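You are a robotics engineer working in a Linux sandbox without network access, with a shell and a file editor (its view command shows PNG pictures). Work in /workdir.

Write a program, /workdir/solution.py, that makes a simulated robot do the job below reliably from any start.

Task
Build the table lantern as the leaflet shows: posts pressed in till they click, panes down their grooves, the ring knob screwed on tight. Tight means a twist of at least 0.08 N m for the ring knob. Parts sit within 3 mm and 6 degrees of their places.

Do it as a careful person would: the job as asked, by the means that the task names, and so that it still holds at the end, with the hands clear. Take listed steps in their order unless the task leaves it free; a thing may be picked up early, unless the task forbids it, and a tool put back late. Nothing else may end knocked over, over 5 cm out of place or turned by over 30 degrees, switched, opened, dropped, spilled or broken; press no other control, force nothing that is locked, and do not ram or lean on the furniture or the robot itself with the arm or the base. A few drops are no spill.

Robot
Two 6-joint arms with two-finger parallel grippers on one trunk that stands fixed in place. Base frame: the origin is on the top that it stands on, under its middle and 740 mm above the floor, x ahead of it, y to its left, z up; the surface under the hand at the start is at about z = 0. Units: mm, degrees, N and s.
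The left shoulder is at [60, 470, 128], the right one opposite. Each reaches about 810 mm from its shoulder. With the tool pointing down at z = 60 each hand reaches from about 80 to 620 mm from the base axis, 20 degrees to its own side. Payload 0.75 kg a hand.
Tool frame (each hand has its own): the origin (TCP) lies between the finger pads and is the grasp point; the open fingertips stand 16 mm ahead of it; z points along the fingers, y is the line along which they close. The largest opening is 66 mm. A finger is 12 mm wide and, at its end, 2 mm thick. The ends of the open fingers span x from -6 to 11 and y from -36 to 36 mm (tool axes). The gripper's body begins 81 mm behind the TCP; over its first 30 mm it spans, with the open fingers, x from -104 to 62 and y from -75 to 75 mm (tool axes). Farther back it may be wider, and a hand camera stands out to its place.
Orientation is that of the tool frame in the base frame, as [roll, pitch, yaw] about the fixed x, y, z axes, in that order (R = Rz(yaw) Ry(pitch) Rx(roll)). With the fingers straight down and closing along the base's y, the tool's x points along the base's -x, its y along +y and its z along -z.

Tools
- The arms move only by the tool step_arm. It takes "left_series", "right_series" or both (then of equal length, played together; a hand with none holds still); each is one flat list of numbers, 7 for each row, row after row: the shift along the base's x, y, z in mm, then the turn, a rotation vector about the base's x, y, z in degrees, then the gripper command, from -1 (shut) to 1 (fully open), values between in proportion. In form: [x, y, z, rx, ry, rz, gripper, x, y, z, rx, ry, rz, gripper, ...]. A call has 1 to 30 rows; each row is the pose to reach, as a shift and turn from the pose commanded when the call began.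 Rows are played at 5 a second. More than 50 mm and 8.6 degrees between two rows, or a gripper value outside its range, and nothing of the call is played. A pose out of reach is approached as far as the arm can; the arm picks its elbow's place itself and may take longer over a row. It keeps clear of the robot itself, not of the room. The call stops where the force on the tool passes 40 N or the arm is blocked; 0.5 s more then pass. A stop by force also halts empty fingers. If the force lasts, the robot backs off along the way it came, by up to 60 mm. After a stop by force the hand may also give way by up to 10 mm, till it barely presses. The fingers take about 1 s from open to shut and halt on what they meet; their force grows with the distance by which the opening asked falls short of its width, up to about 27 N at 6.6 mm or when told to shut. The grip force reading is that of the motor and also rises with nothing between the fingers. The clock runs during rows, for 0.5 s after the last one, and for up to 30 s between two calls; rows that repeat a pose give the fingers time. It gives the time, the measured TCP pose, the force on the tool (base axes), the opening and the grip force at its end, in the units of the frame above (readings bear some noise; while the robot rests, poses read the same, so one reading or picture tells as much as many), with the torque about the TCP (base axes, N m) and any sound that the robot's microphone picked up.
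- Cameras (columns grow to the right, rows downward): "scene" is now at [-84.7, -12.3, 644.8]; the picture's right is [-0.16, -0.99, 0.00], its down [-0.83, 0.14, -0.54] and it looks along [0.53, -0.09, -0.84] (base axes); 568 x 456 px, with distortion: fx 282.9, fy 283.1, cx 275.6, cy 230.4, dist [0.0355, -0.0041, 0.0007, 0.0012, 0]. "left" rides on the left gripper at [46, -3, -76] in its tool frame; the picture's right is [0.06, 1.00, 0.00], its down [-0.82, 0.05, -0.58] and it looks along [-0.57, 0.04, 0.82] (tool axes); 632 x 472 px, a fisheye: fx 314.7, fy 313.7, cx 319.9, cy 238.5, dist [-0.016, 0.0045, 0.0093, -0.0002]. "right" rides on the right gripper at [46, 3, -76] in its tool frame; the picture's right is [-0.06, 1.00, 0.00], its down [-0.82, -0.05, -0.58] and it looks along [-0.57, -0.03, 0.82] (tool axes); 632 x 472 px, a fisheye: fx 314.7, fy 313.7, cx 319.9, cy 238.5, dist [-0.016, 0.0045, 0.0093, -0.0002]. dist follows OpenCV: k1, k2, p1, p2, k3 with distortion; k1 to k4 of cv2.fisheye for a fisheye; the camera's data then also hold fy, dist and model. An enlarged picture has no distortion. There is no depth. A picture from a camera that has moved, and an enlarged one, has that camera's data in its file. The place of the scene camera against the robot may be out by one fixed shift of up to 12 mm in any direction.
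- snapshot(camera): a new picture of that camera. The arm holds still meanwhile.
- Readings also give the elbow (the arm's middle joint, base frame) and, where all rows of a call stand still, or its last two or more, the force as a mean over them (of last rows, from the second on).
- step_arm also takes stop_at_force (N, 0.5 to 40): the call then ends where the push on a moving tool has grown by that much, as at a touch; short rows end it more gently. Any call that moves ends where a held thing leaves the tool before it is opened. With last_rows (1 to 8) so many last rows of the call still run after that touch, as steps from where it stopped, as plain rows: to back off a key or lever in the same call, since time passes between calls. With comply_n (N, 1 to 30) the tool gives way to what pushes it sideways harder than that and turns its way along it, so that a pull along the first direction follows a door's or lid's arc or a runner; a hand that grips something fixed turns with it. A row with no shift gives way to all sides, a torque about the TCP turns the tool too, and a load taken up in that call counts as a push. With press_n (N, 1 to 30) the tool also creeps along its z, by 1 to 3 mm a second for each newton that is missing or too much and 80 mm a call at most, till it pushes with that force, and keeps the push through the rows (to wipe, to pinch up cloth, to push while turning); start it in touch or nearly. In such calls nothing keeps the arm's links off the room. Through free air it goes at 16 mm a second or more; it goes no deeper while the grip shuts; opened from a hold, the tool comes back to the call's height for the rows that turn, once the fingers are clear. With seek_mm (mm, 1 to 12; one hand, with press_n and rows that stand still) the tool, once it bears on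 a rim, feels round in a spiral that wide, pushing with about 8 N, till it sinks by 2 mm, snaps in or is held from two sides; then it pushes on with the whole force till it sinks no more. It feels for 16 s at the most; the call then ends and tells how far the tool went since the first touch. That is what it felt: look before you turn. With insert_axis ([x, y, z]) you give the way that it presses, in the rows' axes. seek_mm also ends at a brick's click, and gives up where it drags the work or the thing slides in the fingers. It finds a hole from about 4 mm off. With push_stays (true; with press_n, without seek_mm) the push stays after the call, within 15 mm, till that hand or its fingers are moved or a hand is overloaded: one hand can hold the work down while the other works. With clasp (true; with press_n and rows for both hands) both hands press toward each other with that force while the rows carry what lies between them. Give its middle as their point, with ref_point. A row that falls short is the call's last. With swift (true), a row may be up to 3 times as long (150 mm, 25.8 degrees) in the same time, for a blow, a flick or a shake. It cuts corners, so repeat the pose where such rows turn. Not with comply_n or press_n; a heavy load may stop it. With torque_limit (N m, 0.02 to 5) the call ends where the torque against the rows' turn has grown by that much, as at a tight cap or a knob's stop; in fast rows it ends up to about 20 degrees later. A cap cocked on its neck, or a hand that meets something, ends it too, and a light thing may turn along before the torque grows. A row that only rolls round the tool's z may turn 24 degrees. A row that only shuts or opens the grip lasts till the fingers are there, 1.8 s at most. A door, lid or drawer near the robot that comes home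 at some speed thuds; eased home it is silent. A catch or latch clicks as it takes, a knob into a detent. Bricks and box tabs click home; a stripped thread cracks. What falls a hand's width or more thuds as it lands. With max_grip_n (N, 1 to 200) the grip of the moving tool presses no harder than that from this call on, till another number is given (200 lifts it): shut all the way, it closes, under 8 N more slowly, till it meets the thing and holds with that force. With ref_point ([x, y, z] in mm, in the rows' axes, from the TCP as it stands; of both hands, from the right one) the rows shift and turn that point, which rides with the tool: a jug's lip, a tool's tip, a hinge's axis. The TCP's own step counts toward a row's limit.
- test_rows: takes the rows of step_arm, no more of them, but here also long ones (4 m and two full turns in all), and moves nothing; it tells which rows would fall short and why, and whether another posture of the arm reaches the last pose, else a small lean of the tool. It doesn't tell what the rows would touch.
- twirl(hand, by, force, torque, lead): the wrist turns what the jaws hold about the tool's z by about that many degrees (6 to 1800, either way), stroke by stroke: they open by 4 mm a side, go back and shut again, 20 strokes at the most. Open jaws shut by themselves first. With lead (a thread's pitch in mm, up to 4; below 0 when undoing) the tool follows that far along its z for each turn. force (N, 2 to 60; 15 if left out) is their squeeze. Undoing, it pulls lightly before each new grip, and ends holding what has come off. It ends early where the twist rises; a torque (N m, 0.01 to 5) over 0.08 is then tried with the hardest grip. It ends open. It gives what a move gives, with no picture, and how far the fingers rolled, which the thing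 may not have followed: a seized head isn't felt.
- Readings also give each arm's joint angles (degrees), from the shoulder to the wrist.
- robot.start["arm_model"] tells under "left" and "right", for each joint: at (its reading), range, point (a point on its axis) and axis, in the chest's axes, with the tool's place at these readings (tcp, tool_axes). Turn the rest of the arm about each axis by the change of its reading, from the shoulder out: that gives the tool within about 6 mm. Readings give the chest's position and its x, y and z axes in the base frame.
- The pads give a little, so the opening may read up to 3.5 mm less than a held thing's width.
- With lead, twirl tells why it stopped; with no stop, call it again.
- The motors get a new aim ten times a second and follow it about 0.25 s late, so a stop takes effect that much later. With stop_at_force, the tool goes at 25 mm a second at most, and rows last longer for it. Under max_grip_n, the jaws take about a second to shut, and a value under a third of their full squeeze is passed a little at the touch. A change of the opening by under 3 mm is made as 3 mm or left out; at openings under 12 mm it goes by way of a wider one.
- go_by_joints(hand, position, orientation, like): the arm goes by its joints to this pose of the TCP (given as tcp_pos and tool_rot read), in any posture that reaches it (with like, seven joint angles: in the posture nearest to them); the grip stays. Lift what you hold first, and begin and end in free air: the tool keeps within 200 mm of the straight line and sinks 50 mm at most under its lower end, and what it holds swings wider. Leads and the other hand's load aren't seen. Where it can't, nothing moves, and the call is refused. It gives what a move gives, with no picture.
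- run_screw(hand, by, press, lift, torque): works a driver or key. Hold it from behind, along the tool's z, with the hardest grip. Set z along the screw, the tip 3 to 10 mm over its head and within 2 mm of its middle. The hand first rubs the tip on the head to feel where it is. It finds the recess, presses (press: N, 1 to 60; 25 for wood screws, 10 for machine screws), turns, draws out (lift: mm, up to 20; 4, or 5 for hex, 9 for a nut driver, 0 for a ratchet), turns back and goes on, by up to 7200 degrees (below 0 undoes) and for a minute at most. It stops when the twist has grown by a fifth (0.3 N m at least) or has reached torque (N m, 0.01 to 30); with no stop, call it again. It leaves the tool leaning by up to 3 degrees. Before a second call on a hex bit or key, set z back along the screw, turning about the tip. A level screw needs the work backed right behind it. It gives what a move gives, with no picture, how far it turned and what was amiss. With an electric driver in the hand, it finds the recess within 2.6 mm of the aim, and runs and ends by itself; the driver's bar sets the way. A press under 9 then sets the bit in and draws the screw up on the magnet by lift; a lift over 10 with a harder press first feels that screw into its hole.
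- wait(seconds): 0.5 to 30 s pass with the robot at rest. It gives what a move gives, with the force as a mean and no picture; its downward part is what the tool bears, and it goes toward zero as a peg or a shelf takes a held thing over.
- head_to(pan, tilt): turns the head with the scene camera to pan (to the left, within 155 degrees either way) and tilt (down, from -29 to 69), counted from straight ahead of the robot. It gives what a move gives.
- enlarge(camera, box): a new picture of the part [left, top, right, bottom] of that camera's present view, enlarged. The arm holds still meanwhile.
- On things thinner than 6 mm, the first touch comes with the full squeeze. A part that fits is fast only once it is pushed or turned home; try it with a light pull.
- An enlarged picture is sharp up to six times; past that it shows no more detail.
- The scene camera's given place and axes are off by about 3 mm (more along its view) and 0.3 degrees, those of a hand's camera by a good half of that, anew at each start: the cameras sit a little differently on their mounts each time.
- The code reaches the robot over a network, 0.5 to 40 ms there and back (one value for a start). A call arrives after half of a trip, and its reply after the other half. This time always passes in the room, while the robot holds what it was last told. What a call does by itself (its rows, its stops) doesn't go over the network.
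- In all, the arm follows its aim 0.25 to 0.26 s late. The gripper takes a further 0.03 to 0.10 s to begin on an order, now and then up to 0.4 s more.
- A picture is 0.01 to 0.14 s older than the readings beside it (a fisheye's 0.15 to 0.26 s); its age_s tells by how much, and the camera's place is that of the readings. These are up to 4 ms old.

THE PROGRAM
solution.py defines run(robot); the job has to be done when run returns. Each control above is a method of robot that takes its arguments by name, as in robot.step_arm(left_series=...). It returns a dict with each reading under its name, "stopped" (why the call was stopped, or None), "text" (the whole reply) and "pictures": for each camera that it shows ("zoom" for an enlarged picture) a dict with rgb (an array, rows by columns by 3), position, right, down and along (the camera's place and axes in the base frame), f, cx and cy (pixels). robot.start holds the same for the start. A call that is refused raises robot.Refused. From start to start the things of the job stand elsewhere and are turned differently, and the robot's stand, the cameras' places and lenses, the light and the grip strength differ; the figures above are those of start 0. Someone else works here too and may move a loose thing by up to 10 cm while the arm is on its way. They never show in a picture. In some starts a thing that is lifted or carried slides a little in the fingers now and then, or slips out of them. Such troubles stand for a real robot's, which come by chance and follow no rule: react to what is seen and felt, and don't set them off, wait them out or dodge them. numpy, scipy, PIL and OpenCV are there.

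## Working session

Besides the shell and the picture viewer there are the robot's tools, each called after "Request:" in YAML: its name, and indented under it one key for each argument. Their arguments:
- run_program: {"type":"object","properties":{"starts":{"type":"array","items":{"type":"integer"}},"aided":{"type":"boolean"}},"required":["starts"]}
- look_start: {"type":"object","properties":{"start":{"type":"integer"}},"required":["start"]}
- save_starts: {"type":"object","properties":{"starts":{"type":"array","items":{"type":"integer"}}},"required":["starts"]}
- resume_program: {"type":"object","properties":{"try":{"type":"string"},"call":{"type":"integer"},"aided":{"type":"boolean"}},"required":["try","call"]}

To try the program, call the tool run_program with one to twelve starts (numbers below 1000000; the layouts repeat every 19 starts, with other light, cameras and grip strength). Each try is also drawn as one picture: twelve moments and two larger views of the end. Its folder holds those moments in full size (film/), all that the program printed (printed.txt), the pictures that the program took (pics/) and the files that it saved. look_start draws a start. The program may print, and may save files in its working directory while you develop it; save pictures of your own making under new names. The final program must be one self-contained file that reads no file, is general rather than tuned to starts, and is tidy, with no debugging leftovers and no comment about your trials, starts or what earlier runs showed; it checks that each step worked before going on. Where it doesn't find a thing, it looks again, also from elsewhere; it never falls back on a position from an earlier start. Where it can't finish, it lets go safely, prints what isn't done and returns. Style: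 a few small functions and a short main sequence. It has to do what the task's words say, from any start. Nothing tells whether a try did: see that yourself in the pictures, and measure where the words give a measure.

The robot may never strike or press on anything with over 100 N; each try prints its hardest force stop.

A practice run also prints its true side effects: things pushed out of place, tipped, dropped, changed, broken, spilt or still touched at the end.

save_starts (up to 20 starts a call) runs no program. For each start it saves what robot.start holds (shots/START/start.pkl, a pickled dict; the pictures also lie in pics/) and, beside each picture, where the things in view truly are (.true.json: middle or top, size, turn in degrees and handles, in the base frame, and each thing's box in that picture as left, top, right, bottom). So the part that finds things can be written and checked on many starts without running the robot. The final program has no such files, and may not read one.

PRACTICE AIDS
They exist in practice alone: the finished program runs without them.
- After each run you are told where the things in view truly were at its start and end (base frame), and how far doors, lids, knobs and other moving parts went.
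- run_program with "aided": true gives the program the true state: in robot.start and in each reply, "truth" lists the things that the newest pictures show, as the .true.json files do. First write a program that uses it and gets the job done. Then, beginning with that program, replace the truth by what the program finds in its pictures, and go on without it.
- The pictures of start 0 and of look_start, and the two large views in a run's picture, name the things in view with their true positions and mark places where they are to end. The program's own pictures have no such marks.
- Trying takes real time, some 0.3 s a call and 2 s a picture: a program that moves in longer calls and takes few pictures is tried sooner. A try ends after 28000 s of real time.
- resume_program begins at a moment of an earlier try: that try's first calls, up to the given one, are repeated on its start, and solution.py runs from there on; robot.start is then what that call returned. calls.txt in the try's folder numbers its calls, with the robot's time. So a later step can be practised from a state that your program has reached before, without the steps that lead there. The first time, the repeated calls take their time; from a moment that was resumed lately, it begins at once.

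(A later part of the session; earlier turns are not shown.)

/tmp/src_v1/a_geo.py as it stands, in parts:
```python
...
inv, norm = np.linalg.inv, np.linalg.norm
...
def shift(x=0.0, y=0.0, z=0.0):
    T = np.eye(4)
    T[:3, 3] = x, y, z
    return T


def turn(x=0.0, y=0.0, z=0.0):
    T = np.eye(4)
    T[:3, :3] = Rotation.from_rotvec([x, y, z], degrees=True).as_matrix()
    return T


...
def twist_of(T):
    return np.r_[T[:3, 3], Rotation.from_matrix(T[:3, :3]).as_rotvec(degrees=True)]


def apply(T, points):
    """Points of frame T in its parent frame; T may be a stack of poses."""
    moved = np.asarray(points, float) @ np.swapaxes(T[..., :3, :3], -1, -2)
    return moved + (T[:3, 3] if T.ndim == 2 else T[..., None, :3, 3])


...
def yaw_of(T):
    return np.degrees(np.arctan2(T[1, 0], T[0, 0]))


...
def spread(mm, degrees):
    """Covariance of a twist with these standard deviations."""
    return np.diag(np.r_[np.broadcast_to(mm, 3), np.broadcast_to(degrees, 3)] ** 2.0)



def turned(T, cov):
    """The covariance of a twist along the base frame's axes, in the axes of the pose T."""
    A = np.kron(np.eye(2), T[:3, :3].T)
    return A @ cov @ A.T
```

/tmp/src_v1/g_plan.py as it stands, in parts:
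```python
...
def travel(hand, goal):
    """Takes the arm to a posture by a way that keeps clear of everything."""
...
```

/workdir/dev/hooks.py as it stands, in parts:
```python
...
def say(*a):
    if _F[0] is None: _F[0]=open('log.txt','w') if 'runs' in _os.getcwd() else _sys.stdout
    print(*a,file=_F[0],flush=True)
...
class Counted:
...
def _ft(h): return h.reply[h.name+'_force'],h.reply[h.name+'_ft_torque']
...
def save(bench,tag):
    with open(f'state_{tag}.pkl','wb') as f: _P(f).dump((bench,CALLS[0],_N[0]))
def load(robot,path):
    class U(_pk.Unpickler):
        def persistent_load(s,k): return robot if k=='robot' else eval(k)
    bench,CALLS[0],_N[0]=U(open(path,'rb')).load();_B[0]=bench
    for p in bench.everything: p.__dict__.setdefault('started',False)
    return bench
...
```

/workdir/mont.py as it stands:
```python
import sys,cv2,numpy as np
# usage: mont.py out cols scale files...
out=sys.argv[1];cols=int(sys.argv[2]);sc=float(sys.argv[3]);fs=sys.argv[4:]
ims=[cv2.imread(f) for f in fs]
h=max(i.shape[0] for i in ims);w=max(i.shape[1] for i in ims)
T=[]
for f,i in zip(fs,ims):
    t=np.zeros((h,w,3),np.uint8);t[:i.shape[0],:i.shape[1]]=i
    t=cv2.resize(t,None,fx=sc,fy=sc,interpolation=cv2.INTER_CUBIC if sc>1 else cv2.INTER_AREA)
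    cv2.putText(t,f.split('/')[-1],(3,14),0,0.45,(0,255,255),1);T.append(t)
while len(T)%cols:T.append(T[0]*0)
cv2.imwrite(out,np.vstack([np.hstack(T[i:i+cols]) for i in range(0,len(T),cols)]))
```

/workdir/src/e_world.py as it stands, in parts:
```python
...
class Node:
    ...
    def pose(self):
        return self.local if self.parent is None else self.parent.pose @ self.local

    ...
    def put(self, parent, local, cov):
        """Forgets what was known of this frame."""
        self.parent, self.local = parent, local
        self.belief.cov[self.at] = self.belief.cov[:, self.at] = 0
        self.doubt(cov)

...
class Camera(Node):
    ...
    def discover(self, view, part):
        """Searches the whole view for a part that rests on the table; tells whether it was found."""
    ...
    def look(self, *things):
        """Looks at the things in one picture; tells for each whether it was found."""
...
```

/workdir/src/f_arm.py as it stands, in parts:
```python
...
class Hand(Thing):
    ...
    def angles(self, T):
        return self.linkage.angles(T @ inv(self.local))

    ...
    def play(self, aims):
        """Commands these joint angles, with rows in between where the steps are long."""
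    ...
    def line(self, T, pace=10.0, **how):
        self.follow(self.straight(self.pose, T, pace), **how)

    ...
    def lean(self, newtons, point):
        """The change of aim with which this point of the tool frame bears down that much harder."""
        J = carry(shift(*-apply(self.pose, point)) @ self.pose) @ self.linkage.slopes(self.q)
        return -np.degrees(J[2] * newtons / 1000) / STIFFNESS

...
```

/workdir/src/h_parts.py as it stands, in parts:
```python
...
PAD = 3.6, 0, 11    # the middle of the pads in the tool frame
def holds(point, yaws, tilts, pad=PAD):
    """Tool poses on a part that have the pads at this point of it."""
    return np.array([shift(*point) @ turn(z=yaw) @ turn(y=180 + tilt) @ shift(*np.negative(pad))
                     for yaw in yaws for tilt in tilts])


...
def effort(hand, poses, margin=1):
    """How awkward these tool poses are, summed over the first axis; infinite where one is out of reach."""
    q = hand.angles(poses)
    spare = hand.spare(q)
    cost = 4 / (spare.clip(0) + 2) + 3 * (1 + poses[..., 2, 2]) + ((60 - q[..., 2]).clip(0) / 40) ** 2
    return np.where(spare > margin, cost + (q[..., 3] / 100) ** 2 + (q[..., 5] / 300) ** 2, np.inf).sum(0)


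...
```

```bash
cd /workdir && cat src/j_job.py
```

```text
# ---------------------------------------------------------------- finding the things

TABLE = np.array([*itertools.product(range(-40, 601, 80), range(-560, 561, 80), (0, 100)), (700, -300, 280), (700, 300, 280)])


class Bench:
    """The robot and the things on its table."""

    def __init__(self, robot):
        belief = Belief()
        Thing(belief, 'robot', robot_shape())
        self.scene = Camera(belief, robot, 'scene', None, camera_pose(robot.start['pictures']['scene']), spread(7, 0.3))
        self.hands = self.left, self.right = [Hand(belief, robot, side) for side in ('left', 'right')]
        self.left.other, self.right.other = self.right, self.left
        self.parts = [Part(belief, kind) for kind in (LEAFLET, BASE, POST_BOARD, PANE_BOARD, ROOF, FRAME, CANDLE, KNOB)]
        _, self.base, self.post_board, self.pane_board, self.roof, self.frame, self.candle, self.knob = self.parts
        self.posts = [Part(belief, POST, self.post_board, shift(x, 0, 21), spread([0.4, 0.4, 0.2], 1)) for x in SLOTS]
        self.panes = [Part(belief, PANE, self.pane_board, shift(x, 0, 25) @ turn(y=-1.75) @ turn(z=90) @ shift(z=-18),
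                           spread([0.7, 0.5, 0.3], [1.5, 0.2, 0.4])) for x in SLOTS]
        self.everything = self.parts + self.posts + self.panes


def park(hand):
    rest = np.array([5 * hand.linkage.signs[0], -35, 75, 0, 110, 0])
    if np.abs(hand.q - rest).max() > 5:
        travel(hand, rest)


def peer(hand, point, yaws=range(0, 360, 15), distance=280):
    """Takes the hand's camera to the easiest place from which it sees the point along one of these yaws."""
    for farther in (0, 70, 140):
        poses = holds(point, yaws, range(-40, 11, 10), apply(hand.camera.local, [0, 0, distance + farther]))
        cost = effort(hand, poses[None])
        cost[cost < np.inf] += 25 * crowding(clearance(hand, hand.angles(poses[cost < np.inf]), hand_balls(66)), 35)
        if cost.min() < np.inf:
            hand.opening = 66
            return travel(hand, hand.angles(poses[cost.argmin()]))
    raise Trouble(f'the {hand.name} hand has no place to look from')


def locate(camera, view, part):
    """Looks for the part where it should be, then where it may have dropped into, then all over the table."""
    if camera.see(view, part):
        return True
    before = part.parent, part.local
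    for parent, local in part.haunts:
        part.put(parent, local, spread(1, 1))
        if camera.see(view, part):
            return True
        part.put(*before, spread(2, 2))
    return camera.discover(view, part)


def find(bench, first=0):
    """Looks for all that stands loose: with the scene camera and, failing that, with the cameras of empty hands."""
    parts = [part for part in bench.everything if (part.parent is None or part.haunts) and not part.hold]
    for hand in np.roll([None, bench.right, bench.left], -first):
        if parts and not (hand and hand.load):
            if hand:
                peer(hand, hand.linkage.shoulder * [4, 0.4, 0], distance=480)
            camera = hand.camera if hand else bench.scene
            view = camera.view(TABLE, 500 if hand else 850)
            parts = [part for part in parts if not locate(camera, view, part)]
            if hand:
                park(hand)


def require(parts):
    for part in parts:
        if part.pose[2, 3] > 1000:
            raise Trouble(f'cannot find the {part.name}')


def survey(bench):
    """Finds everything, and learns how each arm errs from looks at things that the scene camera has seen."""
    for hand in bench.hands:
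        hand.find_aim()
        hand.swing([hand.q - 15 * SHOULDER])
        park(hand)
        hand.camera.look(hand)
    find(bench)
    require(bench.parts)
    for hand, thing in ((bench.right, bench.roof), (bench.left, bench.post_board)):
        for target in (thing, bench.base):
            with contextlib.suppress(Trouble):
                peer(hand, target.pose[:3, 3], distance=330)
                hand.camera.look(target)
        park(hand)


def confirm(bench, hands, *things):
    """Looks at the things with the hands' cameras and, if none of them finds one, with the scene camera."""
    for thing, found in zip(things, np.any([hand.camera.look(*things) for hand in hands], 0)):
        if not found and not bench.scene.look(thing)[0]:
            raise Trouble(f'the {thing.name} is not where it was expected')


def find_wick(bench, candle):
    """Tells the ends of a lying candle apart by the pale wick."""
    hand, flip = bench.left if candle.pose[1, 3] > 0 else bench.right, shift(z=70) @ turn(y=180)
    peer(hand, apply(candle.pose, [0, 0, 35]), yaw_of(candle.pose @ turn(y=-90)) + np.array([0, 180, *either(15, 165, 150)]), 240)
    if (inv(candle.pose) @ hand.camera.pose)[2, 3] < 35:
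        candle.put(None, candle.pose @ flip, candle.slack() / 4 + spread(0.2, 0.2))
    confirm(bench, [hand], candle)
    spots = apply(candle.pose, [[x, y, 72] for x, y in itertools.product(np.linspace(-5, 5, 21), repeat=2)])
    view = hand.camera.view(apply(candle.pose, circle(25, 70)))
    u, v = np.clip(view.project(spots), 0, view.size - 1).astype(int).T
    paleness = cv2.blur(view.rgb, (3, 3))[v, u, 2] / (cv2.blur(view.rgb, (3, 3))[v, u, 0] + 1.0)
    DBG.append(np.percentile(paleness, [50, 97]))
    if np.percentile(paleness, 97) < 1.2 * np.median(paleness):
        candle.put(None, candle.pose @ flip, candle.slack() / 16 + spread(0.2, 0.2))


# ---------------------------------------------------------------- taking and passing

def grips(hand, grip):
    """Whether the fingers stand as far apart as they do in this grip."""
    return max(grip.width - 5, 1) < hand.gap < grip.width + 3


def check_hold(part):
    if not grips(part.hold.hand, part.hold.grip):
        raise Trouble(f'the {part.name} is not in the fingers')


def close_on(part, hold):
    """Shuts the fingers, which centre the part between them."""
    hand, grip, pose = hold
    hand.grip(0)
    if not grips(hand, grip):
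        raise Trouble(f'the fingers have missed the {part.name}')
    part.attach(hand)
    part.hold = hold
    part.doubt(part.in_fingers([0.3, 5, 0.3], [5, 0.3, 5]))
    hand.belief.learn(hand, part, inv(pose), inv(part.in_fingers([100, 0.3, 100], [0.3, 100, 0.4])))


def grab(part, hold, seen):
    """Closes the hand on the part, guided by looks at the things in seen."""
    hand, grip, pose = hold
    hand.opening = grip.opening
    travel(hand, hand.angles(part.pose @ pose @ shift(z=-grip.depth - 15)))
    if not hand.camera.look(*seen)[0]:
        raise Trouble(f'the {seen[0].name} is not where it was expected')
    hand.line(part.pose @ pose @ shift(z=-grip.depth), 20)
    hand.line(part.pose @ pose, 10)
    hand.camera.look(*seen)
    hand.settle(part.pose @ pose, PAD, 1.5)
    close_on(part, hold)


def back_off(hand):
    """Takes the hand clear of other things: up with a load, else backward."""
    for _ in range(8):
        if clearance(hand, hand.q) < 8:
            hand.line(shift(z=20) @ hand.pose if hand.load else hand.pose @ shift(z=-20), 7)


def pick(part, hold):
    """Grips the part and lifts it clear of where it stood."""
    origin = [(part.parent, part.local)] if part.parent else []
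    grab(part, hold, [part.parent, part] if part.parent else [part])
    part.haunts, part.started = origin, False
    hold.hand.line(shift(z=40) @ hold.hand.pose, 6, hold=2)
    back_off(hold.hand)
    check_hold(part)


def hand_over(part, hold):
    """Passes the part to the other hand in the air."""
    (giver, given, _), (taker, grip, pose), random = part.hold, hold, np.random.default_rng(0)
    park(taker)
    meetings = poses_of(shift(300, 0, 240), np.c_[random.uniform(-130, 130, (8000, 3)),
                                                  Rotation.random(8000, 0).as_rotvec(degrees=True)])
    giving = np.array([meetings @ inv(part.local) @ shift(z=z) for z in (0, -60)])
    getting = np.array([meetings @ pose @ shift(z=z) for z in (0, -grip.depth - 15)])
    cost = effort(giver, giving) + effort(taker, getting)
    cost += meetings[:, 2, 2] < (0.8 if part.kind is PANE else -1)
    best = np.argsort(cost)[:min(60, np.isfinite(cost).sum())]
    room = np.minimum(clearance(giver, giver.angles(giving[:, best])),
                      clearance(taker, taker.angles(getting[:, best]), grip.balls, [part])).min(0)
    if not (room > 30).any():
        raise Trouble(f'the hands cannot meet to pass the {part.name}')
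    travel(giver, giver.angles(giving[0, best[np.argmin(cost[best] + 10 * crowding(room, 30))]]))
    check_hold(part)
    part.doubt(part.in_fingers(0.5, 2))
    giver.camera.look(part)
    grab(part, hold, [giver] if part.kind is PANE else [part])
    giver.grip(given.opening)
    giver.line(giver.pose @ shift(z=-60), 12)
    park(giver)


def move_base(bench):
    """Drags the base, bearing half its weight, till it stands where the hands reach all its places."""
    base, grip = bench.base, BASE.grips[0]
    for _ in range(4):
        site = choose_site(bench.hands, base, places(bench))
        if norm(twist_of(inv(base.pose) @ site)) < 2:
            return
        ends = np.array([base.pose @ grip.holds @ shift(z=-grip.depth - 15), base.pose @ grip.holds, site @ grip.holds])
        along = np.abs(ends[1, :, :3, 1] @ (site - base.pose)[:3, 3])
        cost = np.array([strain(hand, grip, ends, [base], -along / 30) for hand in bench.hands])
        if cost.min() == np.inf:
            raise Trouble('no hand can move the base')
        h, i = np.unravel_index(cost.argmin(), cost.shape)
        hand = bench.hands[h]
        grab(base, Hold(hand, grip, grip.holds[i]), [base])
        try:
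            lift = hand.lean(-6, PAD)
            hand.bias = hand.bias + lift
            hand.play([hand.aim + lift] * 2)
            hand.line(site @ inv(base.local), 5, free=False, hold=3)
            hand.bias = hand.bias - lift
            hand.play([hand.aim - lift] * 2)
        finally:
            hand.grip(grip.opening)
            base.leave(None, shift(*base.pose[:2, 3]) @ turn(z=yaw_of(base.pose)), spread([5, 5, 0.2], [0.1, 0.1, 10]))
        hand.line(hand.pose @ shift(z=-grip.depth - 15))
        confirm(bench, [hand], base)
        park(hand)
        bench.scene.look(base)


# ---------------------------------------------------------------- putting in

def offset(part, seat, place):
    """The part's twist from its place on the seat."""
    return twist_of(inv(seat.pose @ place) @ part.pose)


def lowering(hand, part, mm):
    """The turn of the shoulder that lowers the part by so much."""
    return SHOULDER * np.degrees(mm / norm((part.pose[:3, 3] - hand.linkage.shoulder)[:2]))


def line_up(hand, part, seat, place, height):
    """Holds the part this high over what takes it, so that the shoulder alone will lower it to its entry."""
    kind = part.kind
    q = hand.angles(seat.pose @ place @ shift(z=kind.entry) @ inv(part.local))
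    hand.settle(hand.pose_at(q - lowering(hand, part, kind.clear - kind.entry + height)), apply(part.local, [0, 0, kind.foot]))


def enter(hand, part, seat, place):
    """Lowers the part through its entry, at first by the shoulder alone, so that the other joints stay
    where they stick; tells whether it went in."""
    drop = offset(part, seat, place)[2] - part.kind.entry + 4
    arc = np.linspace(hand.q, hand.q + lowering(hand, part, drop), int(drop / 2) + 1)[1:]
    end = seat.pose @ place @ shift(z=part.kind.entry - 10) @ inv(part.local)
    onward = [] if part.kind is KNOB else hand.straight(hand.pose_at(arc[-1]), end, 3)
    hand.follow([*arc, arc[-1], *onward], free=False)
    return offset(part, seat, place)[2] < part.kind.entry - (1 if part.kind is KNOB else 4.5)


def put_in(bench, hand, part, seat, place):
    """Brings the held part over its place, watched by the other hand's camera too, and slides it home."""
    kind, above = part.kind, seat.pose @ place @ shift(z=part.kind.clear)
    travel(hand, hand.angles(above @ inv(part.local)) - 3 * SHOULDER)
    check_hold(part)
    yaws = yaw_of(above) + np.array(either(45, 135, 15)) if kind is PANE else range(0, 360, 15)
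    with contextlib.suppress(Trouble):
        peer(hand.other, apply(above, [0, 0, 10]), yaws)
    for _ in range(4):
        part.doubt(part.in_fingers([1.5, 0.2, 1.5], [0.3, 1.5, 0.3]))
        confirm(bench, [hand, hand.other], seat, part)
        line_up(hand, part, seat, place, 5)
        for camera in (hand.camera, hand.other.camera):
            camera.look(seat, part)
        line_up(hand, part, seat, place, 4)
        hand.heard = ''
        if enter(hand, part, seat, place):
            break
        hand.line(seat.pose @ place @ shift(z=kind.clear + 7) @ inv(part.local), 5)
        check_hold(part)
    else:
        raise Trouble(f'the {part.name} does not enter')
    for z in [z for z in (80, 40, -2) if z < kind.entry and kind is not KNOB]:
        hand.line(seat.pose @ place @ shift(z=z) @ inv(part.local), 4, free=False)
        if offset(part, seat, place)[2] > z + 7:
            raise Trouble(f'the {part.name} sticks')


def press_home(hand, post):
    """Bears down on the post, harder each time, till it clicks."""
    for newtons in (10, 14, 18, 22, 26):
        if 'snap' not in hand.heard and 'click' not in hand.heard:
            aim, lean = hand.aim, hand.lean(newtons, post.local[:3, 3])
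            hand.play([aim + share * lean for share in (0.3, 0.6, 0.8, 0.9, 1, 1, 1, 1, 0.6, 0.3, 0)])
    if 'snap' not in hand.heard and 'click' not in hand.heard:
        raise Trouble('a post does not click')


def regrip(hand, knob, roof, place):
    """Lets go of the ring, rolls back by half a turn and pinches it again."""
    hold, before = knob.hold, yaw_of(inv(roof.pose) @ knob.pose)
    hand.grip(46)
    height = np.clip(offset(knob, roof, place)[2] - 0.5, 0, 6.4)
    knob.leave(roof, place @ shift(z=height) @ turn(z=before + 180), spread([0.3, 0.3, 1], [0.5, 0.5, 3]))
    hand.spin(-180)
    hand.camera.look(roof, knob)
    hand.settle(knob.pose @ hold.pose, (0, 0, 0), 1.2)
    hand.relax(hand.lean(2, PAD))
    close_on(knob, hold)


def screw_on(hand, knob, roof, place):
    """Turns the knob down its stud till it is tight."""
    hand.relax(hand.lean(2, PAD))
    for step in range(200):
        if hand.joints.reading[5] > 150:
            regrip(hand, knob, roof, place)
        hand.spin(20)
        knob.started = True
        DBG.append(('screw', 20 * step + 20, hand.gap, hand.reply[hand.name + '_ft_torque'], hand.reply[hand.name + '_force'], offset(knob, roof, place)[:5]))
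        if abs(hand.reply[hand.name + '_ft_torque'][2]) > 0.3:
            return
    raise Trouble('the knob does not get tight')


def let_go(hand, part, seat, place):
    """Opens and withdraws."""
    grip = part.hold.grip
    hand.relax()
    hand.grip(grip.opening)
    part.leave(seat, place, spread([1, 1, 2], [1, 1, 15]) if part.kind is KNOB else spread(1, 1))
    hand.line(hand.pose @ shift(z=-grip.depth), 12, hold=2)


def install(bench, parts, seat, place):
    """Puts one of these like parts in its place, going on with one that is begun, and strikes it from the list."""
    require(parts)
    for hand in bench.hands:
        park(hand)
    if parts[0].kind is CANDLE and parts[0].pose[2, 2] < 0.5 and not parts[0].hold:
        find_wick(bench, parts[0])
    begun = [part for part in parts if part.hold or part.parent is seat]
    (_, part, chain), place = choose(bench.hands, begun or parts, seat.pose @ place)
    hand, place = chain[-1].hand, inv(seat.pose) @ place
    if part.started and part.parent is seat:
        grab(part, chain[-1], [seat, part])
    else:
        if not part.hold:
            pick(part, chain[0])
        for hold in chain[1:]:
            hand_over(part, hold)
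        if part.kind is KNOB:
            place = place @ turn(z=hand.angles(seat.pose @ place @ inv(part.local))[5] + 160)
        part.haunts.append((seat, place))
        put_in(bench, hand, part, seat, place)
    if part.kind is POST:
        press_home(hand, part)
    if part.kind is KNOB:
        screw_on(hand, part, seat, shift(z=66))
        place = place @ turn(z=yaw_of(inv(seat.pose @ place) @ part.pose))
    let_go(hand, part, seat, place)
    confirm(bench, [hand, hand.other], seat, part)
    miss = offset(part, seat, place)
    DBG.append(('sits', miss))
    if part.kind is not POST and (norm(miss[:3]) > 2.5 or np.degrees(np.arccos(pose_of(miss)[2, 2])) > 4):
        raise Trouble(f'the {part.name} does not sit in its place')
    part.haunts = []
    parts.remove(part)


# ---------------------------------------------------------------- when something goes wrong

def free_hands(bench):
    """Takes both arms away from what they may touch; what is no longer in the fingers counts as lost."""
    for hand in bench.hands:
        if hand.load and not grips(hand, hand.load.hold.grip):
            hand.load.lose()
        elif hand.load and hand.load.started:
            hand.load.leave(bench.roof, inv(bench.roof.pose) @ hand.load.pose, spread(1, 3))
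    for hand in sorted(bench.hands, key=lambda hand: bool(hand.load)):
        with contextlib.suppress(Trouble):
            if not hand.load and hand.opening == 0:
                hand.grip(min(66, hand.gap + 20))
            back_off(hand)
            park(hand)


def persist(bench, step, *arguments):
    """Does a step; after a trouble it finds out where everything is now, and tries again."""
    for attempt in range(5):
        try:
            if attempt:
                free_hands(bench)
                find(bench, max(0, attempt - 2))
            return step(bench, *arguments)
        except Trouble as trouble:
            print('Trouble:', trouble)
    raise Trouble('giving up')


def set_down(hand):
    """Puts a held part back in its board or, failing that, on a free spot of the table."""
    part = hand.load
    spots = [parent.pose @ local for parent, local in part.haunts[:1] if parent.kind in (POST_BOARD, PANE_BOARD)]
    spots += [shift(x, y) @ rest for x in range(150, 500, 60) for y in range(-400, 401, 80) for rest in part.kind.rests[::2]]
    for spot in spots:
        q = hand.angles(np.array([shift(z=z) @ spot @ inv(part.local) for z in (25, 0)]))
        if hand.spare(q).min() > 1 and clearance(hand, q[0]) > 5 and clearance(hand, q[1], part.hold.grip.balls, [part]) > 0:
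            travel(hand, q[0])
            hand.settle(hand.pose_at(q[0]), part.local[:3, 3])
            hand.line(spot @ inv(part.local), 4, free=False)
            return let_go(hand, part, None, spot)
    raise Trouble(f'there is no place to set the {part.name} down')


# ---------------------------------------------------------------- the job

def places(bench):
    """The leaflet's steps: the like parts of which one is taken, and its place on the base; far corners first."""
    corners = sorted(square(50, 24), key=lambda p: -norm(apply(bench.base.pose, p) - bench.left.linkage.shoulder))
    return ([([bench.candle], shift(z=24))] + [(bench.posts, shift(*corner)) for corner in corners]
            + [(bench.panes, turn(z=yaw) @ shift(0, 50, 24)) for yaw in QUARTERS]
            + [([bench.frame], shift(z=139.3)), ([bench.roof], shift(z=143.3)), ([bench.knob], shift(z=209.3))])


def build(bench, steps):
    for parts, place in steps[:]:
        seat, place = (bench.roof, shift(z=66)) if parts[0] is bench.knob else (bench.base, place)
        persist(bench, install, parts, seat, place)
        steps.pop(0)


def run(robot):
    bench = Bench(robot)
    steps = places(bench)
    try:
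        persist(bench, survey)
        persist(bench, move_base)
        steps = places(bench)
        build(bench, steps)
    except Trouble:
        print('Not done:', ', '.join(parts[0].name for parts, _ in steps))
        free_hands(bench)
        for hand in bench.hands:
            with contextlib.suppress(Trouble):
                if hand.load:
                    set_down(hand)
    free_hands(bench)
```

```bash
cd /workdir; ls dev; cat dev/hooks.py; cat dev/x9.py; cat lg.py; cat build.py
```

```text
__pycache__
an2.py
an2b.py
an3.py
basic.py
dims.py
dims2.py
dims3.py
dims4.py
hooks.py
lay.py
pano.py
plot.py
replay.py
selfcol.py
selfcol2.py
selfcol3.py
side.py
site.py
srch.py
stiff.py
x1.py
x2.py
x3.py
x4.py
x5.py
x6.py
x7.py
x8.py
x9.py
# ---- development hooks (never part of the final file)
import pickle as _pk, os as _os, time as _time, sys as _sys, traceback as _tb
np.set_printoptions(precision=1,suppress=True,linewidth=220)
LOG=[];CALLS=[0];_t0=_time.time();_F=[None]
def say(*a):
    if _F[0] is None: _F[0]=open('log.txt','w') if 'runs' in _os.getcwd() else _sys.stdout
    print(*a,file=_F[0],flush=True)
class _Dbg(list):
    def append(s,x): say('    dbg',*(x if isinstance(x,tuple) else [x]))
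DBG=_Dbg()
class Counted:
    def __init__(s,robot): s._r=robot;s.start=robot.start;s.Refused=robot.Refused;s.truth=robot.start.get('truth');s.clock=0
    def __getattr__(s,n):
        if n.startswith('__'): raise AttributeError(n)
        f=getattr(s._r,n)
        def g(**k):
            try: r=f(**k)
            except s.Refused as e: CALLS[0]+=1;say('   !! refused',n,e);raise
            CALLS[0]+=1
            if r.get('truth'): s.truth=r['truth']
            s.clock=r.get('clock',s.clock)
            if r.get('stopped') or 'out of reach' in r.get('text',''): say('   !!',n,r.get('stopped'),[l[:200] for l in r['text'].split('\n') if 'out of reach' in l])
            snd=[l for l in r.get('text','').split('\n') if 'heard' in l]
            if snd: say('   ~~',snd)
            return r
        return g
def _draw(view,shape,T,others,name):
    im=((view.rgb/255.)**0.7*255).astype(np.uint8)[:,:,::-1].copy()
    s=visible(view,shape,T,others,1500)
    if len(s[0]):
        d=misfit(view,s,T[None],False)[0]
        for p,e in zip(view.project(apply(T,s[0])),d): cv2.circle(im,tuple(np.rint(p).astype(int)),0 if e<1.5 else 1,(0,255,0) if e<1.5 else (0,0,255),-1)
    cv2.putText(im,name,(65,18),0,.55,(0,255,255),1)
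    _os.makedirs('fits',exist_ok=True);cv2.imwrite('fits/'+name.split(' ')[0]+'.jpg',im,[1,88]);return len(s[0])
_fit=fit;_last=[]
def fit(view,shape,T,cov,others,*a):
    f=_fit(view,shape,T,cov,others,*a)
    if not a: _last.append(f.score)
    _V[:]=view,shape,others;return f
_V=[]
_learn=Camera.learn
def learn(self,thing,f):
    if f.pose is None: say('  not found',thing.name);return False
    C=self.belief.error(self,thing);t=twist_of(inv(thing.pose)@f.pose);view,shape,others=_V;sc='/'.join('%.2f'%x for x in _last);_last.clear()
    if f.score==0: say(f'  [--- c{CALLS[0]}] {self.name}>{thing.name} hidden');return False
    n=_draw(view,shape,f.pose,others,f'{len(LOG):03d} {self.name} {thing.name} {f.score:.2f}');r=_learn(self,thing,f)
    say(f'  [{len(LOG):03d} c{CALLS[0]}] {self.name}>{thing.name} {sc or "%.2f"%f.score} n{n} d{t} chi{t@inv(C+spread(.2,.1))@t:.0f} sd{np.sqrt(np.diag(self.belief.error(self,thing)))}'+('' if r else ' NO'))
    LOG.append(0);return r
Camera.learn=learn
def _wrap(name,before=None,after=None):
    f=globals()[name]
    def g(*a,**k):
        if before: before(*a,**k)
        r=f(*a,**k)
        if after: after(r,*a,**k)
        return r
    globals()[name]=g
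def _ft(h): return h.reply[h.name+'_force'],h.reply[h.name+'_ft_torque']
def _stamp(): return f'c{CALLS[0]} t{_B[0].left.robot.clock:.0f} r{_time.time()-_t0:.0f}'
_B=[None];_N=[0]
def _inst(b,parts,seat,place):
    _N[0]=1+sum(p.parent in (b.base,b.roof) and p not in parts for p in b.everything if p is not b.base);save(b,'%02d_c%d'%(_N[0],CALLS[0]));say('==',_N[0],parts[0].name,_stamp())
_wrap('install',_inst)
_wrap('move_base',lambda b:(save(b,'00_c%d'%CALLS[0]),say('== base',_stamp())))
_wrap('choose',None,lambda r,*a:say(' way %.1f'%r[0].cost,[(h.hand.name,twist_of(h.pose).round().tolist()) for h in r[0].holds]))
_wrap('choose_site',None,lambda r,h,b,s:say(' site',twist_of(r),'from',twist_of(b.pose),_stamp()))
_wrap('grab',None,lambda r,p,H,seen:say(' grabbed gap',H[0].gap,'hold err',twist_of(inv(H[2])@inv(p.local)),'grip',H[0].reply[H[0].name+'_grip_force']))
_wrap('pick',None,lambda r,p,H:say(' lifted',H[0].gap,*_ft(H[0]),_stamp()))
_wrap('line_up',None,lambda r,h,p,s,pl,z:say(' hover',offset(p,s,pl),'q',h.q))
_wrap('enter',None,lambda r,h,p,s,pl:say(' enter',r,offset(p,s,pl),*_ft(h)))
_wrap('put_in',lambda b,h,p,s,pl:(save(b,'%02dp_c%d'%(_N[0],CALLS[0])),say(' put_in',_stamp())),lambda r,b,h,p,s,pl:say(' down',offset(p,s,pl),*_ft(h),h.gap))
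_wrap('free_hands',lambda b:(save(b,'free_c%d'%CALLS[0]),say(' FREE',[(h.name,h.gap,h.pose[:3,3]) for h in b.hands if h.load],_stamp())))
_wrap('find',None,lambda r,b,*a:say(' found',*[f'{p.name[:6]}{p.pose[:3,3].round().astype(int)}' for p in b.everything if p.kind is not LEAFLET and p.parent is None]))
_wrap('search',None,lambda r,*a:r[1].score<.63 and say('   search best %.2f'%r[1].score,None if r[0] is None else r[0][:3,3]))
_wrap('peer',None,lambda r,h,*a,**k:say(' peer',h.name,h.q))
_Ti=Trouble.__init__
def _ti(s,*a): say(' TROUBLE',*a,'c%d'%CALLS[0]);_Ti(s,*a)
Trouble.__init__=_ti
def true_pose(t):
    x,y,z=t['centre'];n=t['name']
    if 'knob' in n: return shift(x,y,z)@turn(z=t['yaw'])@turn(x=t['tilt']+.5*(t['tilt']>100))@shift(z=-23)
    if 'bees' in n and t['tilt']>80: return shift(x,y,0)@turn(z=t['yaw']+90)@shift(-35,0,20)@turn(y=90)
    dz={'cast':17,'snow':57,'bees':35,'top ':6,'corn':56,'post':10.5,'pane':12.5}.get(n[:4],37.5 if 'roof' in n else 132.5)
    T=shift(x,y,z-dz)@turn(z=t['yaw'])
    if abs(T[2,3])<1.1: T[2,3]=0
    return T
class _P(_pk.Pickler):
    def persistent_id(s,o):
        if isinstance(o,Counted): return 'robot'
        if isinstance(o,type) and globals().get(o.__name__) is o: return o.__name__
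        if isinstance(o,(Kind,Grip,Shape)):
            for k,v in globals().items():
                if v is o: return k
                if isinstance(v,Kind):
                    if v.shape is o: return k+'.shape'
                    for i,g in enumerate(v.grips):
                        if g is o: return f'{k}.grips[{i}]'
def save(bench,tag):
    with open(f'state_{tag}.pkl','wb') as f: _P(f).dump((bench,CALLS[0],_N[0]))
def load(robot,path):
    class U(_pk.Unpickler):
        def persistent_load(s,k): return robot if k=='robot' else eval(k)
    bench,CALLS[0],_N[0]=U(open(path,'rb')).load();_B[0]=bench
    for p in bench.everything: p.__dict__.setdefault('started',False)
    return bench
class Off:
    Refused=KeyError;clock=0
    def __init__(s,n): s.start=_pk.load(open(f'/workdir/shots/{n}/start.pkl','rb'))
def offline(n):
    import json
    tr=json.load(open(f'/workdir/shots/{n}/pics/000_scene.true.json'))['things'];b=Bench(Off(n))
    for p in b.parts: p.put(None,true_pose([t for t in tr if p.name in t['name']][0]),spread(1,1))
    for h in b.hands: h.joints.reading=np.array([5*h.linkage.signs[0],-35,75,0,110,0.]);h.joints.correct()
    return b
_Bi=Bench.__init__
def _bi(s,r): _B[0]=s;_Bi(s,r)
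Bench.__init__=_bi
_run=run;STATE=None
def go_on(robot,path):
    import glob
    b=load(robot,glob.glob('/workdir/runs/'+path+'*')[0]);steps=[(ps,pl) for ps,pl in places(b) if ps and not any(p.parent in (b.base,b.roof) and norm(p.local[:3,3]-pl[:3,3])<9 for p in b.everything)]
    try: build(b,steps)
    except Trouble as t: print('not done')
    free_hands(b)
def run(robot):
    try: go_on(Counted(robot),STATE) if STATE else _run(Counted(robot))
    except Exception: say(_tb.format_exc());raise
    finally: say('END',_stamp());print('END',_stamp(),'step',_N[0])
def tr(robot,name):
    return [(t['centre'],t['yaw'],t['tilt']) for t in robot.truth or [] if name in t['name'] and t['centre'][1]>380]
def snap(robot,tag,cams=('left',)):
    for c in cams: cv2.imwrite(f'{tag}_{c}.jpg',robot.snapshot(camera=c)['pictures'][c]['rgb'][:,:,::-1])
    say(tag,tr(robot,'pane'))
def run(robot):
  robot=Counted(robot)
  try:
    import glob
    b=load(robot,glob.glob('/workdir/runs/030_start1/state_x_*')[0]);hand=b.left;part=[p for p in b.panes if p.pose[2,3]>1000][0]
    view=hand.camera.view(np.array([*itertools.product((220,480),(350,600),(0,))]))
    say(hand.camera.discover(view,part),twist_of(part.pose),apply(part.pose,[0,0,57]),tr(robot,'pane'))
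    hand.camera.look(part)
    for trial in range(2):
        # corner frames: z up (pane y), x toward the centre
        C=[shift(z=57)@turn(x=-90)@turn(z=a)@shift(45.5*s,57)@turn(z=-90-45*s) for a in (0,180) for s in (1,-1)]
        poses=np.array([part.pose@c@shift(24,0,-1.5)@turn(z=y)@turn(y=180)@shift(-(8.6 if y else -1.3),0,-15.7) for c in C for y in (0,180)])
        cost=effort(hand,poses[None]);cost=cost+1e3*(clearance(hand,hand.angles(shift(z=10)@poses),hand_balls(66),[part])<3);say(cost)
        i=np.argmin(cost+100*(np.arange(8)%2!=trial));T=poses[i];hold=inv(part.pose)@T
        hand.opening=66;travel(hand,hand.angles(shift(z=50)@T));hand.camera.look(part)
        T=part.pose@hold;hand.line(shift(z=8)@T);hand.settle(shift(z=8)@T,PAD);hand.camera.look(part);T=part.pose@hold
        hand.line(shift(z=-2)@T,3,free=False,hold=3);say('down',twist_of(inv(T)@hand.pose),_ft(hand));snap(robot,f'a{trial}')
        for k in range(2): hand.grip(0);say('gap',hand.gap,hand.reply['left_grip_force'])
        snap(robot,f'b{trial}')
        if hand.gap>10:
            for z in (10,25,50,80):
                hand.line(shift(z=z)@T,3);say('gap',hand.gap,_ft(hand));snap(robot,f'c{trial}_{z}')
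            hand.line(T,3,free=False)
        hand.grip(66);hand.line(shift(z=60)@hand.pose)
        peer(hand,np.array([345,480,0]),distance=260)
        view=hand.camera.view(np.array([*itertools.product((220,480),(350,600),(0,))]))
        say(hand.camera.discover(view,part),apply(part.pose,[0,0,57]),tr(robot,'pane'))
  except Exception: say(_tb.format_exc())
#!/usr/bin/env python3
"""lg.py RUN [from_step [to_step]] [-a]: compact log"""
import sys,re,glob
a=[x for x in sys.argv[1:] if x[0]!='-'];full='-a' in sys.argv;brief='-b' in sys.argv
d=a[0] if '/' in a[0] else sorted(glob.glob('/workdir/runs/*'+a[0]) or glob.glob('/workdir/runs/*'+a[0]+'*'))[-1]
lo,hi=(list(map(int,a[1:]))+[-1,99][len(a)-1:])[:2];step=-1
for l in open(d+'/log.txt'):
    l=l.rstrip()
    m=re.match(r'== (\d+|base)',l)
    if m: step=0 if m[1]=='base' else int(m[1])
    if not lo<=step<=hi: continue
    if not full:
        m=re.match(r'  \[(\d+) c\d+\] \S+>[a-z ]+ ([\d./]+) n\d+ .*chi(\d+)',l)
        if m and 'NO' not in l and float(m[2].split('/')[-1])>(.52 if brief else .6) and int(m[3])<(60 if brief else 30): continue
        if 'hidden' in l or l.startswith((' peer',' put_in')) or ('dbg' in l and step==0): continue
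        if brief and l.startswith((' hover',' grabbed',' lifted',' down','   ~~ [\'heard: snap')) or brief and l.startswith(' enter True'): continue
        l=l.split(' sd[')[0]+(' NO' if l.endswith('NO') else '') if ' sd[' in l else l
    print(re.sub(r' +',' ',l).replace('[ ','[').replace('. ',' ')[:210])
import sys,glob
s=''.join(open(f).read() for f in sorted(glob.glob('/workdir/src/*.py')) )
s=''.join(open(f).read() for f in sorted(glob.glob('/workdir/src/*.py'),key=lambda f:f.replace('b2_','b_z')))
for f in sys.argv[1:]: s+='\n\n'+open(f).read()
open('/workdir/solution.py','w').write(s)
print(len(s.splitlines()),'lines')
import runpy;runpy.run_path('/workdir/solution.py')
```

View /workdir/start0/pics/000_scene.png

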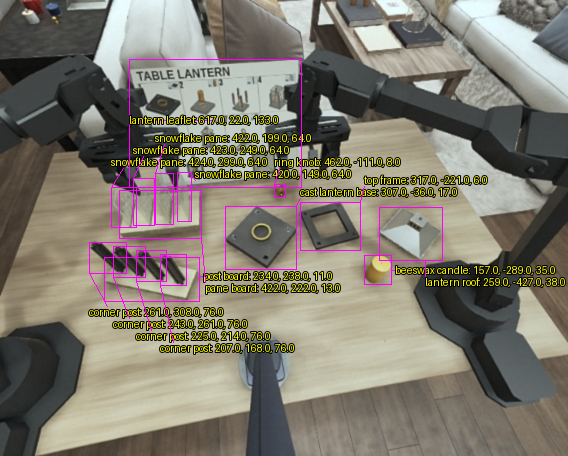

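```bash
cd /workdir && cat > dev/x10.py <<'EOF'
def tr(robot,name):
    return [(t['centre'],t['yaw'],t['tilt']) for t in robot.truth or [] if name in t['name'] and (t['centre'][1]>380 or 'board' in t['name'])]
def snap(robot,tag,cams=('left',)):
    for c in cams: cv2.imwrite(f'{tag}_{c}.jpg',robot.snapshot(camera=c)['pictures'][c]['rgb'][:,:,::-1])
    say(tag,tr(robot,'pane'))
def run(robot):
  robot=Counted(robot)
  try:
    import glob
    b=load(robot,glob.glob('/workdir/runs/030_start1/state_x_*')[0]);hand=b.left;part=[p for p in b.panes if p.pose[2,3]>1000][0]
    view=hand.camera.view(np.array([*itertools.product((220,480),(350,600),(0,))]))
    say(hand.camera.discover(view,part),twist_of(part.pose),apply(part.pose,[0,0,57]),tr(robot,'pane'))
    hand.camera.look(part);board=b.pane_board;say('board',twist_of(board.pose))
    # fence frame: origin at foot of the board's end, x into the board
    F=max([board.pose@turn(z=a)@shift(-100) for a in (0,180)],key=lambda T:T[1,3]);say('F',twist_of(F))
    mid=apply(part.pose,[0,0,57]);C=shift(mid[0],mid[1])@turn(z=yaw_of(part.pose)+90)
    C=min([C,C@turn(z=180)],key=lambda T:abs(yaw_of(inv(F)@T)));say('C in F',twist_of(inv(F)@C))
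    goal=F@shift(-57-4)
    H=holds((0,0,3),(0,180,90,270),(0,),(3.65,0,15.7))
    cost=effort(hand,np.array([C@H,goal@H]))+[0,0,3,3];say(cost);h=H[cost.argmin()]
    hand.opening=66;travel(hand,hand.angles(shift(z=40)@C@h));hand.camera.look(part)
    hand.line(shift(z=1)@C@h,5);lean=hand.lean(10,PAD);hand.bias=hand.bias+lean;hand.play([hand.aim+lean]*3);say('pressed',twist_of(inv(C@h)@hand.pose),_ft(hand));snap(robot,'a')
    hand.line(goal@h,5,free=False,hold=3);say('dragged',twist_of(inv(goal@h)@hand.pose),_ft(hand));snap(robot,'b')
    hand.bias=hand.bias-lean;hand.line(shift(z=50)@hand.pose);snap(robot,'c')
    part.put(None,goal@inv(C)@part.pose,turned(part.pose,spread([8,8,.2],[.1,.1,10])));hand.camera.look(part)
    mid=apply(part.pose,[0,0,57]);say('mid in F',apply(inv(F),mid));save(b,'y_c%d'%CALLS[0]);say('calls',CALLS[0])
  except Exception: say(_tb.format_exc())
EOF
python3 build.py dev/hooks.py dev/x10.py
```

```text
1773 lines
```

Request:
resume_program:
  try: "030_start1"
  call: 354
  aided: true

```text
start 1: the program ran to its end; ended at 713 s after 13 calls; force stops 0; side effects: none; picture: runs/032_start1/film.png
truly, at the start (base frame, mm): cast lantern base middle [218.0, 14.0, 17.0], turned -43.0 degrees; snowflake pane middle [320.0, 331.0, 64.0], turned -7.0 degrees; snowflake pane middle [314.0, 282.0, 64.0], turned -7.0 degrees; snowflake pane middle [307.0, 232.0, 64.0], turned -7.0 degrees; snowflake pane middle [301.0, 183.0, 64.0], turned -7.0 degrees; beeswax candle middle [422.0, -267.0, 35.0], turned 101.0 degrees; top frame middle [245.0, -374.0, 6.0], turned 4.0 degrees; lantern roof middle [253.0, -183.0, 38.0], turned -93.0 degrees; corner post middle [165.0, 371.0, 76.0], turned -113.0 degrees; corner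 post middle [146.0, 325.0, 76.0], turned -113.0 degrees; corner post middle [127.0, 279.0, 76.0], turned -113.0 degrees; corner post middle [107.0, 233.0, 76.0], turned -113.0 degrees; ring knob middle [107.0, -148.0, 8.0], turned 148.0 degrees; pane board middle [310.0, 255.0, 13.0], turned -97.0 degrees; lantern leaflet middle [520.0, 34.0, 133.0], turned -86.0 degrees; post board middle [136.0, 302.0, 11.0], turned -113.0 degrees
truly, at the end (base frame, mm): cast lantern base middle [251.0, 48.0, 17.0], turned -11.0 degrees; snowflake pane middle [202.0, 58.0, 81.0], turned -101.0 degrees; snowflake pane middle [242.0, 0.0, 81.0], turned -11.0 degrees; snowflake pane middle [352.0, 451.0, 2.0], turned 108.0 degrees; snowflake pane middle [301.0, 183.0, 64.0], turned -7.0 degrees; beeswax candle middle [251.0, 48.0, 59.0], turned 179.0 degrees; top frame middle [245.0, -374.0, 6.0], turned 4.0 degrees; lantern roof middle [253.0, -183.0, 38.0], turned -93.0 degrees; corner post middle [310.0, 88.0, 79.0], turned -101.0 degrees; corner post middle [193.0, 9.0, 79.0], turned -101.0 degrees; corner post middle [291.0, -10.0, 79.0], turned -101.0 degrees; corner post middle [211.0, 107.0, 79.0], turned -101.0 degrees; ring knob middle [107.0, -148.0, 8.0], turned 148.0 degrees; pane board middle [310.0, 255.0, 13.0], turned -97.0 degrees; post board middle [136.0, 303.0, 11.0], turned -113.0 degrees; lantern leaflet middle [520.0, 34.0, 133.0], turned -86.0 degrees
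```

```bash
cd /workdir && cat runs/032_start1/log.txt | cut -c1-220; python3 mont.py /tmp/m.png 3 0.8 runs/032_start1/{a,b,c}_left.jpg
```

```text
  [000 c355] left>pane 0.87 n392 d[  8.6   2.8   2.3   0.2 -10.5   0.1] chi8 sd[0.8 0.9 0.4 0.3 0.6 0.3]
True [302.6 477.    1.5  69.5  69.   69. ] [359.6 476.6   1.5] [([364.0, 476.0, 2.0], 89.0, 90), ([310.0, 255.0, 13.0], -97.0, 0)]
  [001 c356] left>pane 0.79 n717 d[-0.4  1.1 -0.3  0.1 -0.1 -0.1] chi2 sd[0.4 0.6 0.1 0.3 0.2 0.2]
board [308.2 256.1  -0.   -0.   -0.  -97.1]
F [320.7 355.4  -0.1  -0.   -0.  -97.1]
C in F [-124.7   23.3    0.2   -0.     0.   -83.4]
[inf 0.6 3.6 inf]
  [002 c358] left>pane 0.79 n720 d[ 1.1  2.4  1.4  0.2 -0.   0. ] chi5 sd[0.2 0.5 0.1 0.3 0.2 0.3]
pressed [ 2.3 -0.   1.6  0.1  0.5  0.1] ([0.8, 0.0, 7.5], [0.06, 0.03, -0.01])
a [([364.0, 476.0, 1.0], 89.0, 90), ([310.0, 255.0, 13.0], -97.0, 0)]
dragged [-1.9  1.7  0.7 -0.1 -0.2 -0.2] ([3.4, 1.5, 5.4], [-0.05, -0.17, 0.02])
b [([353.0, 451.0, 1.0], 108.0, 90), ([310.0, 255.0, 13.0], -97.0, 0)]
c [([352.0, 451.0, 2.0], 108.0, 90), ([310.0, 255.0, 13.0], -97.0, 0)]
  [003 c367] left>pane 0.22/0.22 n586 d[-11.3   0.   37.5  -0.1  -4.2   0.3] chi24 sd[ 8.2  1.2  8.2  0.3 10.   0.3] NO
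mid in F [-62.1  -0.2   1.6]
calls 367
```

View /tmp/m.png

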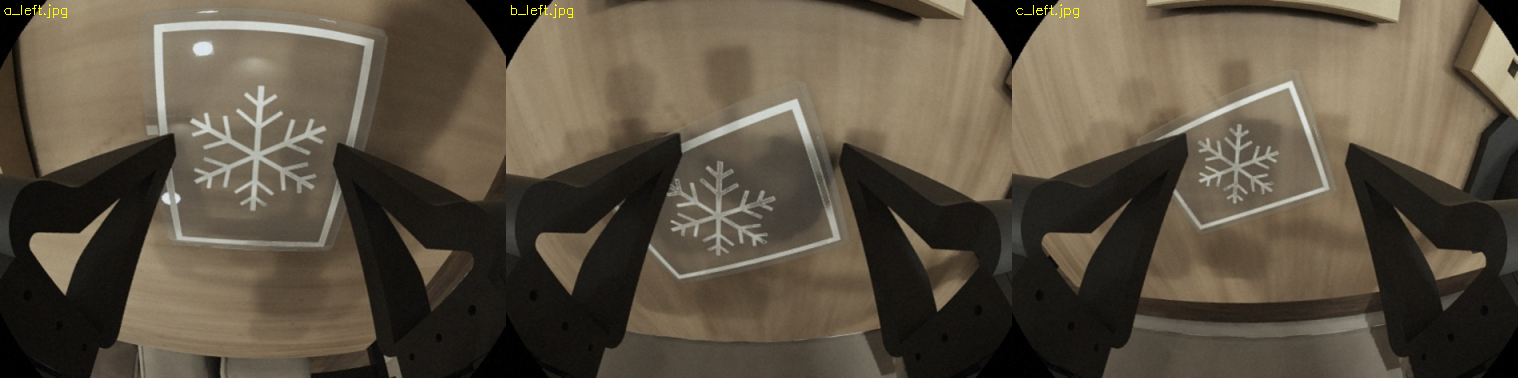

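```bash
cd /workdir && cat > dev/x10.py <<'EOF'
def tr(robot,name):
    return [(t['centre'],t['yaw'],t['tilt']) for t in robot.truth or [] if name in t['name'] and (t['centre'][1]>380 or 'board' in t['name'])]
def snap(robot,tag,cams=('left',)):
    for c in cams: cv2.imwrite(f'{tag}_{c}.jpg',robot.snapshot(camera=c)['pictures'][c]['rgb'][:,:,::-1])
    say(tag,tr(robot,'pane'))
def run(robot):
  robot=Counted(robot)
  try:
    import glob
    b=load(robot,glob.glob('/workdir/runs/030_start1/state_x_*')[0]);hand=b.left;part=[p for p in b.panes if p.pose[2,3]>1000][0]
    view=hand.camera.view(np.array([*itertools.product((220,480),(350,600),(0,))]))
    say(hand.camera.discover(view,part),twist_of(part.pose),apply(part.pose,[0,0,57]),tr(robot,'pane'))
    hand.camera.look(part);board=b.pane_board;say('board',twist_of(board.pose))
    for k in range(3):
        F=max([board.pose@turn(z=a)@shift(-100) for a in (0,180)],key=lambda T:T[1,3]);say('F',twist_of(F))
        mid=apply(part.pose,[0,0,57]);C=shift(mid[0],mid[1])@turn(z=yaw_of(part.pose)+90)
        C=min([C,C@turn(z=180)],key=lambda T:abs(yaw_of(inv(F)@T)));say('C in F',twist_of(inv(F)@C))
        goal=F@shift(-57-4)
        if norm(twist_of(inv(goal)@C))<6: break
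        H=holds((0,0,3),(0,180,90,270),(0,),(3.65,0,15.7))
        cost=effort(hand,np.array([C@H,goal@H]));say(cost);h=H[cost.argmin()]
        hand.opening=20;travel(hand,hand.angles(shift(z=40)@C@h));hand.camera.look(part)
        hand.line(shift(z=1)@C@h,5);lean=hand.lean(14,PAD);hand.bias=hand.bias+lean;hand.play([hand.aim+lean]*3);say('pressed',twist_of(inv(C@h)@hand.pose),_ft(hand));snap(robot,f'a{k}')
        hand.line(goal@h,5,free=False,hold=3);say('dragged',twist_of(inv(goal@h)@hand.pose),_ft(hand));snap(robot,f'b{k}')
        hand.bias=hand.bias-lean;hand.opening=66;hand.line(shift(z=70)@hand.pose);snap(robot,f'c{k}')
        part.put(None,goal@inv(C)@part.pose,turned(part.pose,spread([8,8,.2],[.1,.1,10])));hand.camera.look(part,board)
    save(b,'y_c%d'%CALLS[0]);say('calls',CALLS[0])
  except Exception: say(_tb.format_exc())
EOF
python3 build.py dev/hooks.py dev/x10.py
```

```text
1774 lines
```

Request:
resume_program:
  try: "030_start1"
  call: 354
  aided: true

```text
start 1: the program ran to its end; ended at 716 s after 13 calls; force stops 0; side effects: none; picture: runs/033_start1/film.png
truly, at the start (base frame, mm): cast lantern base middle [218.0, 14.0, 17.0], turned -43.0 degrees; snowflake pane middle [320.0, 331.0, 64.0], turned -7.0 degrees; snowflake pane middle [314.0, 282.0, 64.0], turned -7.0 degrees; snowflake pane middle [307.0, 232.0, 64.0], turned -7.0 degrees; snowflake pane middle [301.0, 183.0, 64.0], turned -7.0 degrees; beeswax candle middle [422.0, -267.0, 35.0], turned 101.0 degrees; top frame middle [245.0, -374.0, 6.0], turned 4.0 degrees; lantern roof middle [253.0, -183.0, 38.0], turned -93.0 degrees; corner post middle [165.0, 371.0, 76.0], turned -113.0 degrees; corner post middle [146.0, 325.0, 76.0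], turned -113.0 degrees; corner post middle [127.0, 279.0, 76.0], turned -113.0 degrees; corner post middle [107.0, 233.0, 76.0], turned -113.0 degrees; ring knob middle [107.0, -148.0, 8.0], turned 148.0 degrees; pane board middle [310.0, 255.0, 13.0], turned -97.0 degrees; lantern leaflet middle [520.0, 34.0, 133.0], turned -86.0 degrees; post board middle [136.0, 302.0, 11.0], turned -113.0 degrees
truly, at the end (base frame, mm): cast lantern base middle [251.0, 48.0, 17.0], turned -11.0 degrees; snowflake pane middle [202.0, 58.0, 81.0], turned -101.0 degrees; snowflake pane middle [242.0, 0.0, 81.0], turned -11.0 degrees; snowflake pane middle [331.0, 422.0, 2.0], turned 117.0 degrees; snowflake pane middle [301.0, 183.0, 64.0], turned -7.0 degrees; beeswax candle middle [251.0, 48.0, 59.0], turned 179.0 degrees; top frame middle [245.0, -374.0, 6.0], turned 4.0 degrees; lantern roof middle [253.0, -183.0, 38.0], turned -93.0 degrees; corner post middle [310.0, 88.0, 79.0], turned -101.0 degrees; corner post middle [193.0, 9.0, 79.0], turned -101.0 degrees; corner post middle [291.0, -10.0, 79.0], turned -101.0 degrees; corner post middle [211.0, 107.0, 79.0], turned -101.0 degrees; ring knob middle [107.0, -148.0, 8.0], turned 148.0 degrees; pane board middle [310.0, 255.0, 13.0], turned -97.0 degrees; post board middle [136.0, 303.0, 11.0], turned -113.0 degrees; lantern leaflet middle [520.0, 34.0, 133.0], turned -86.0 degrees
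```

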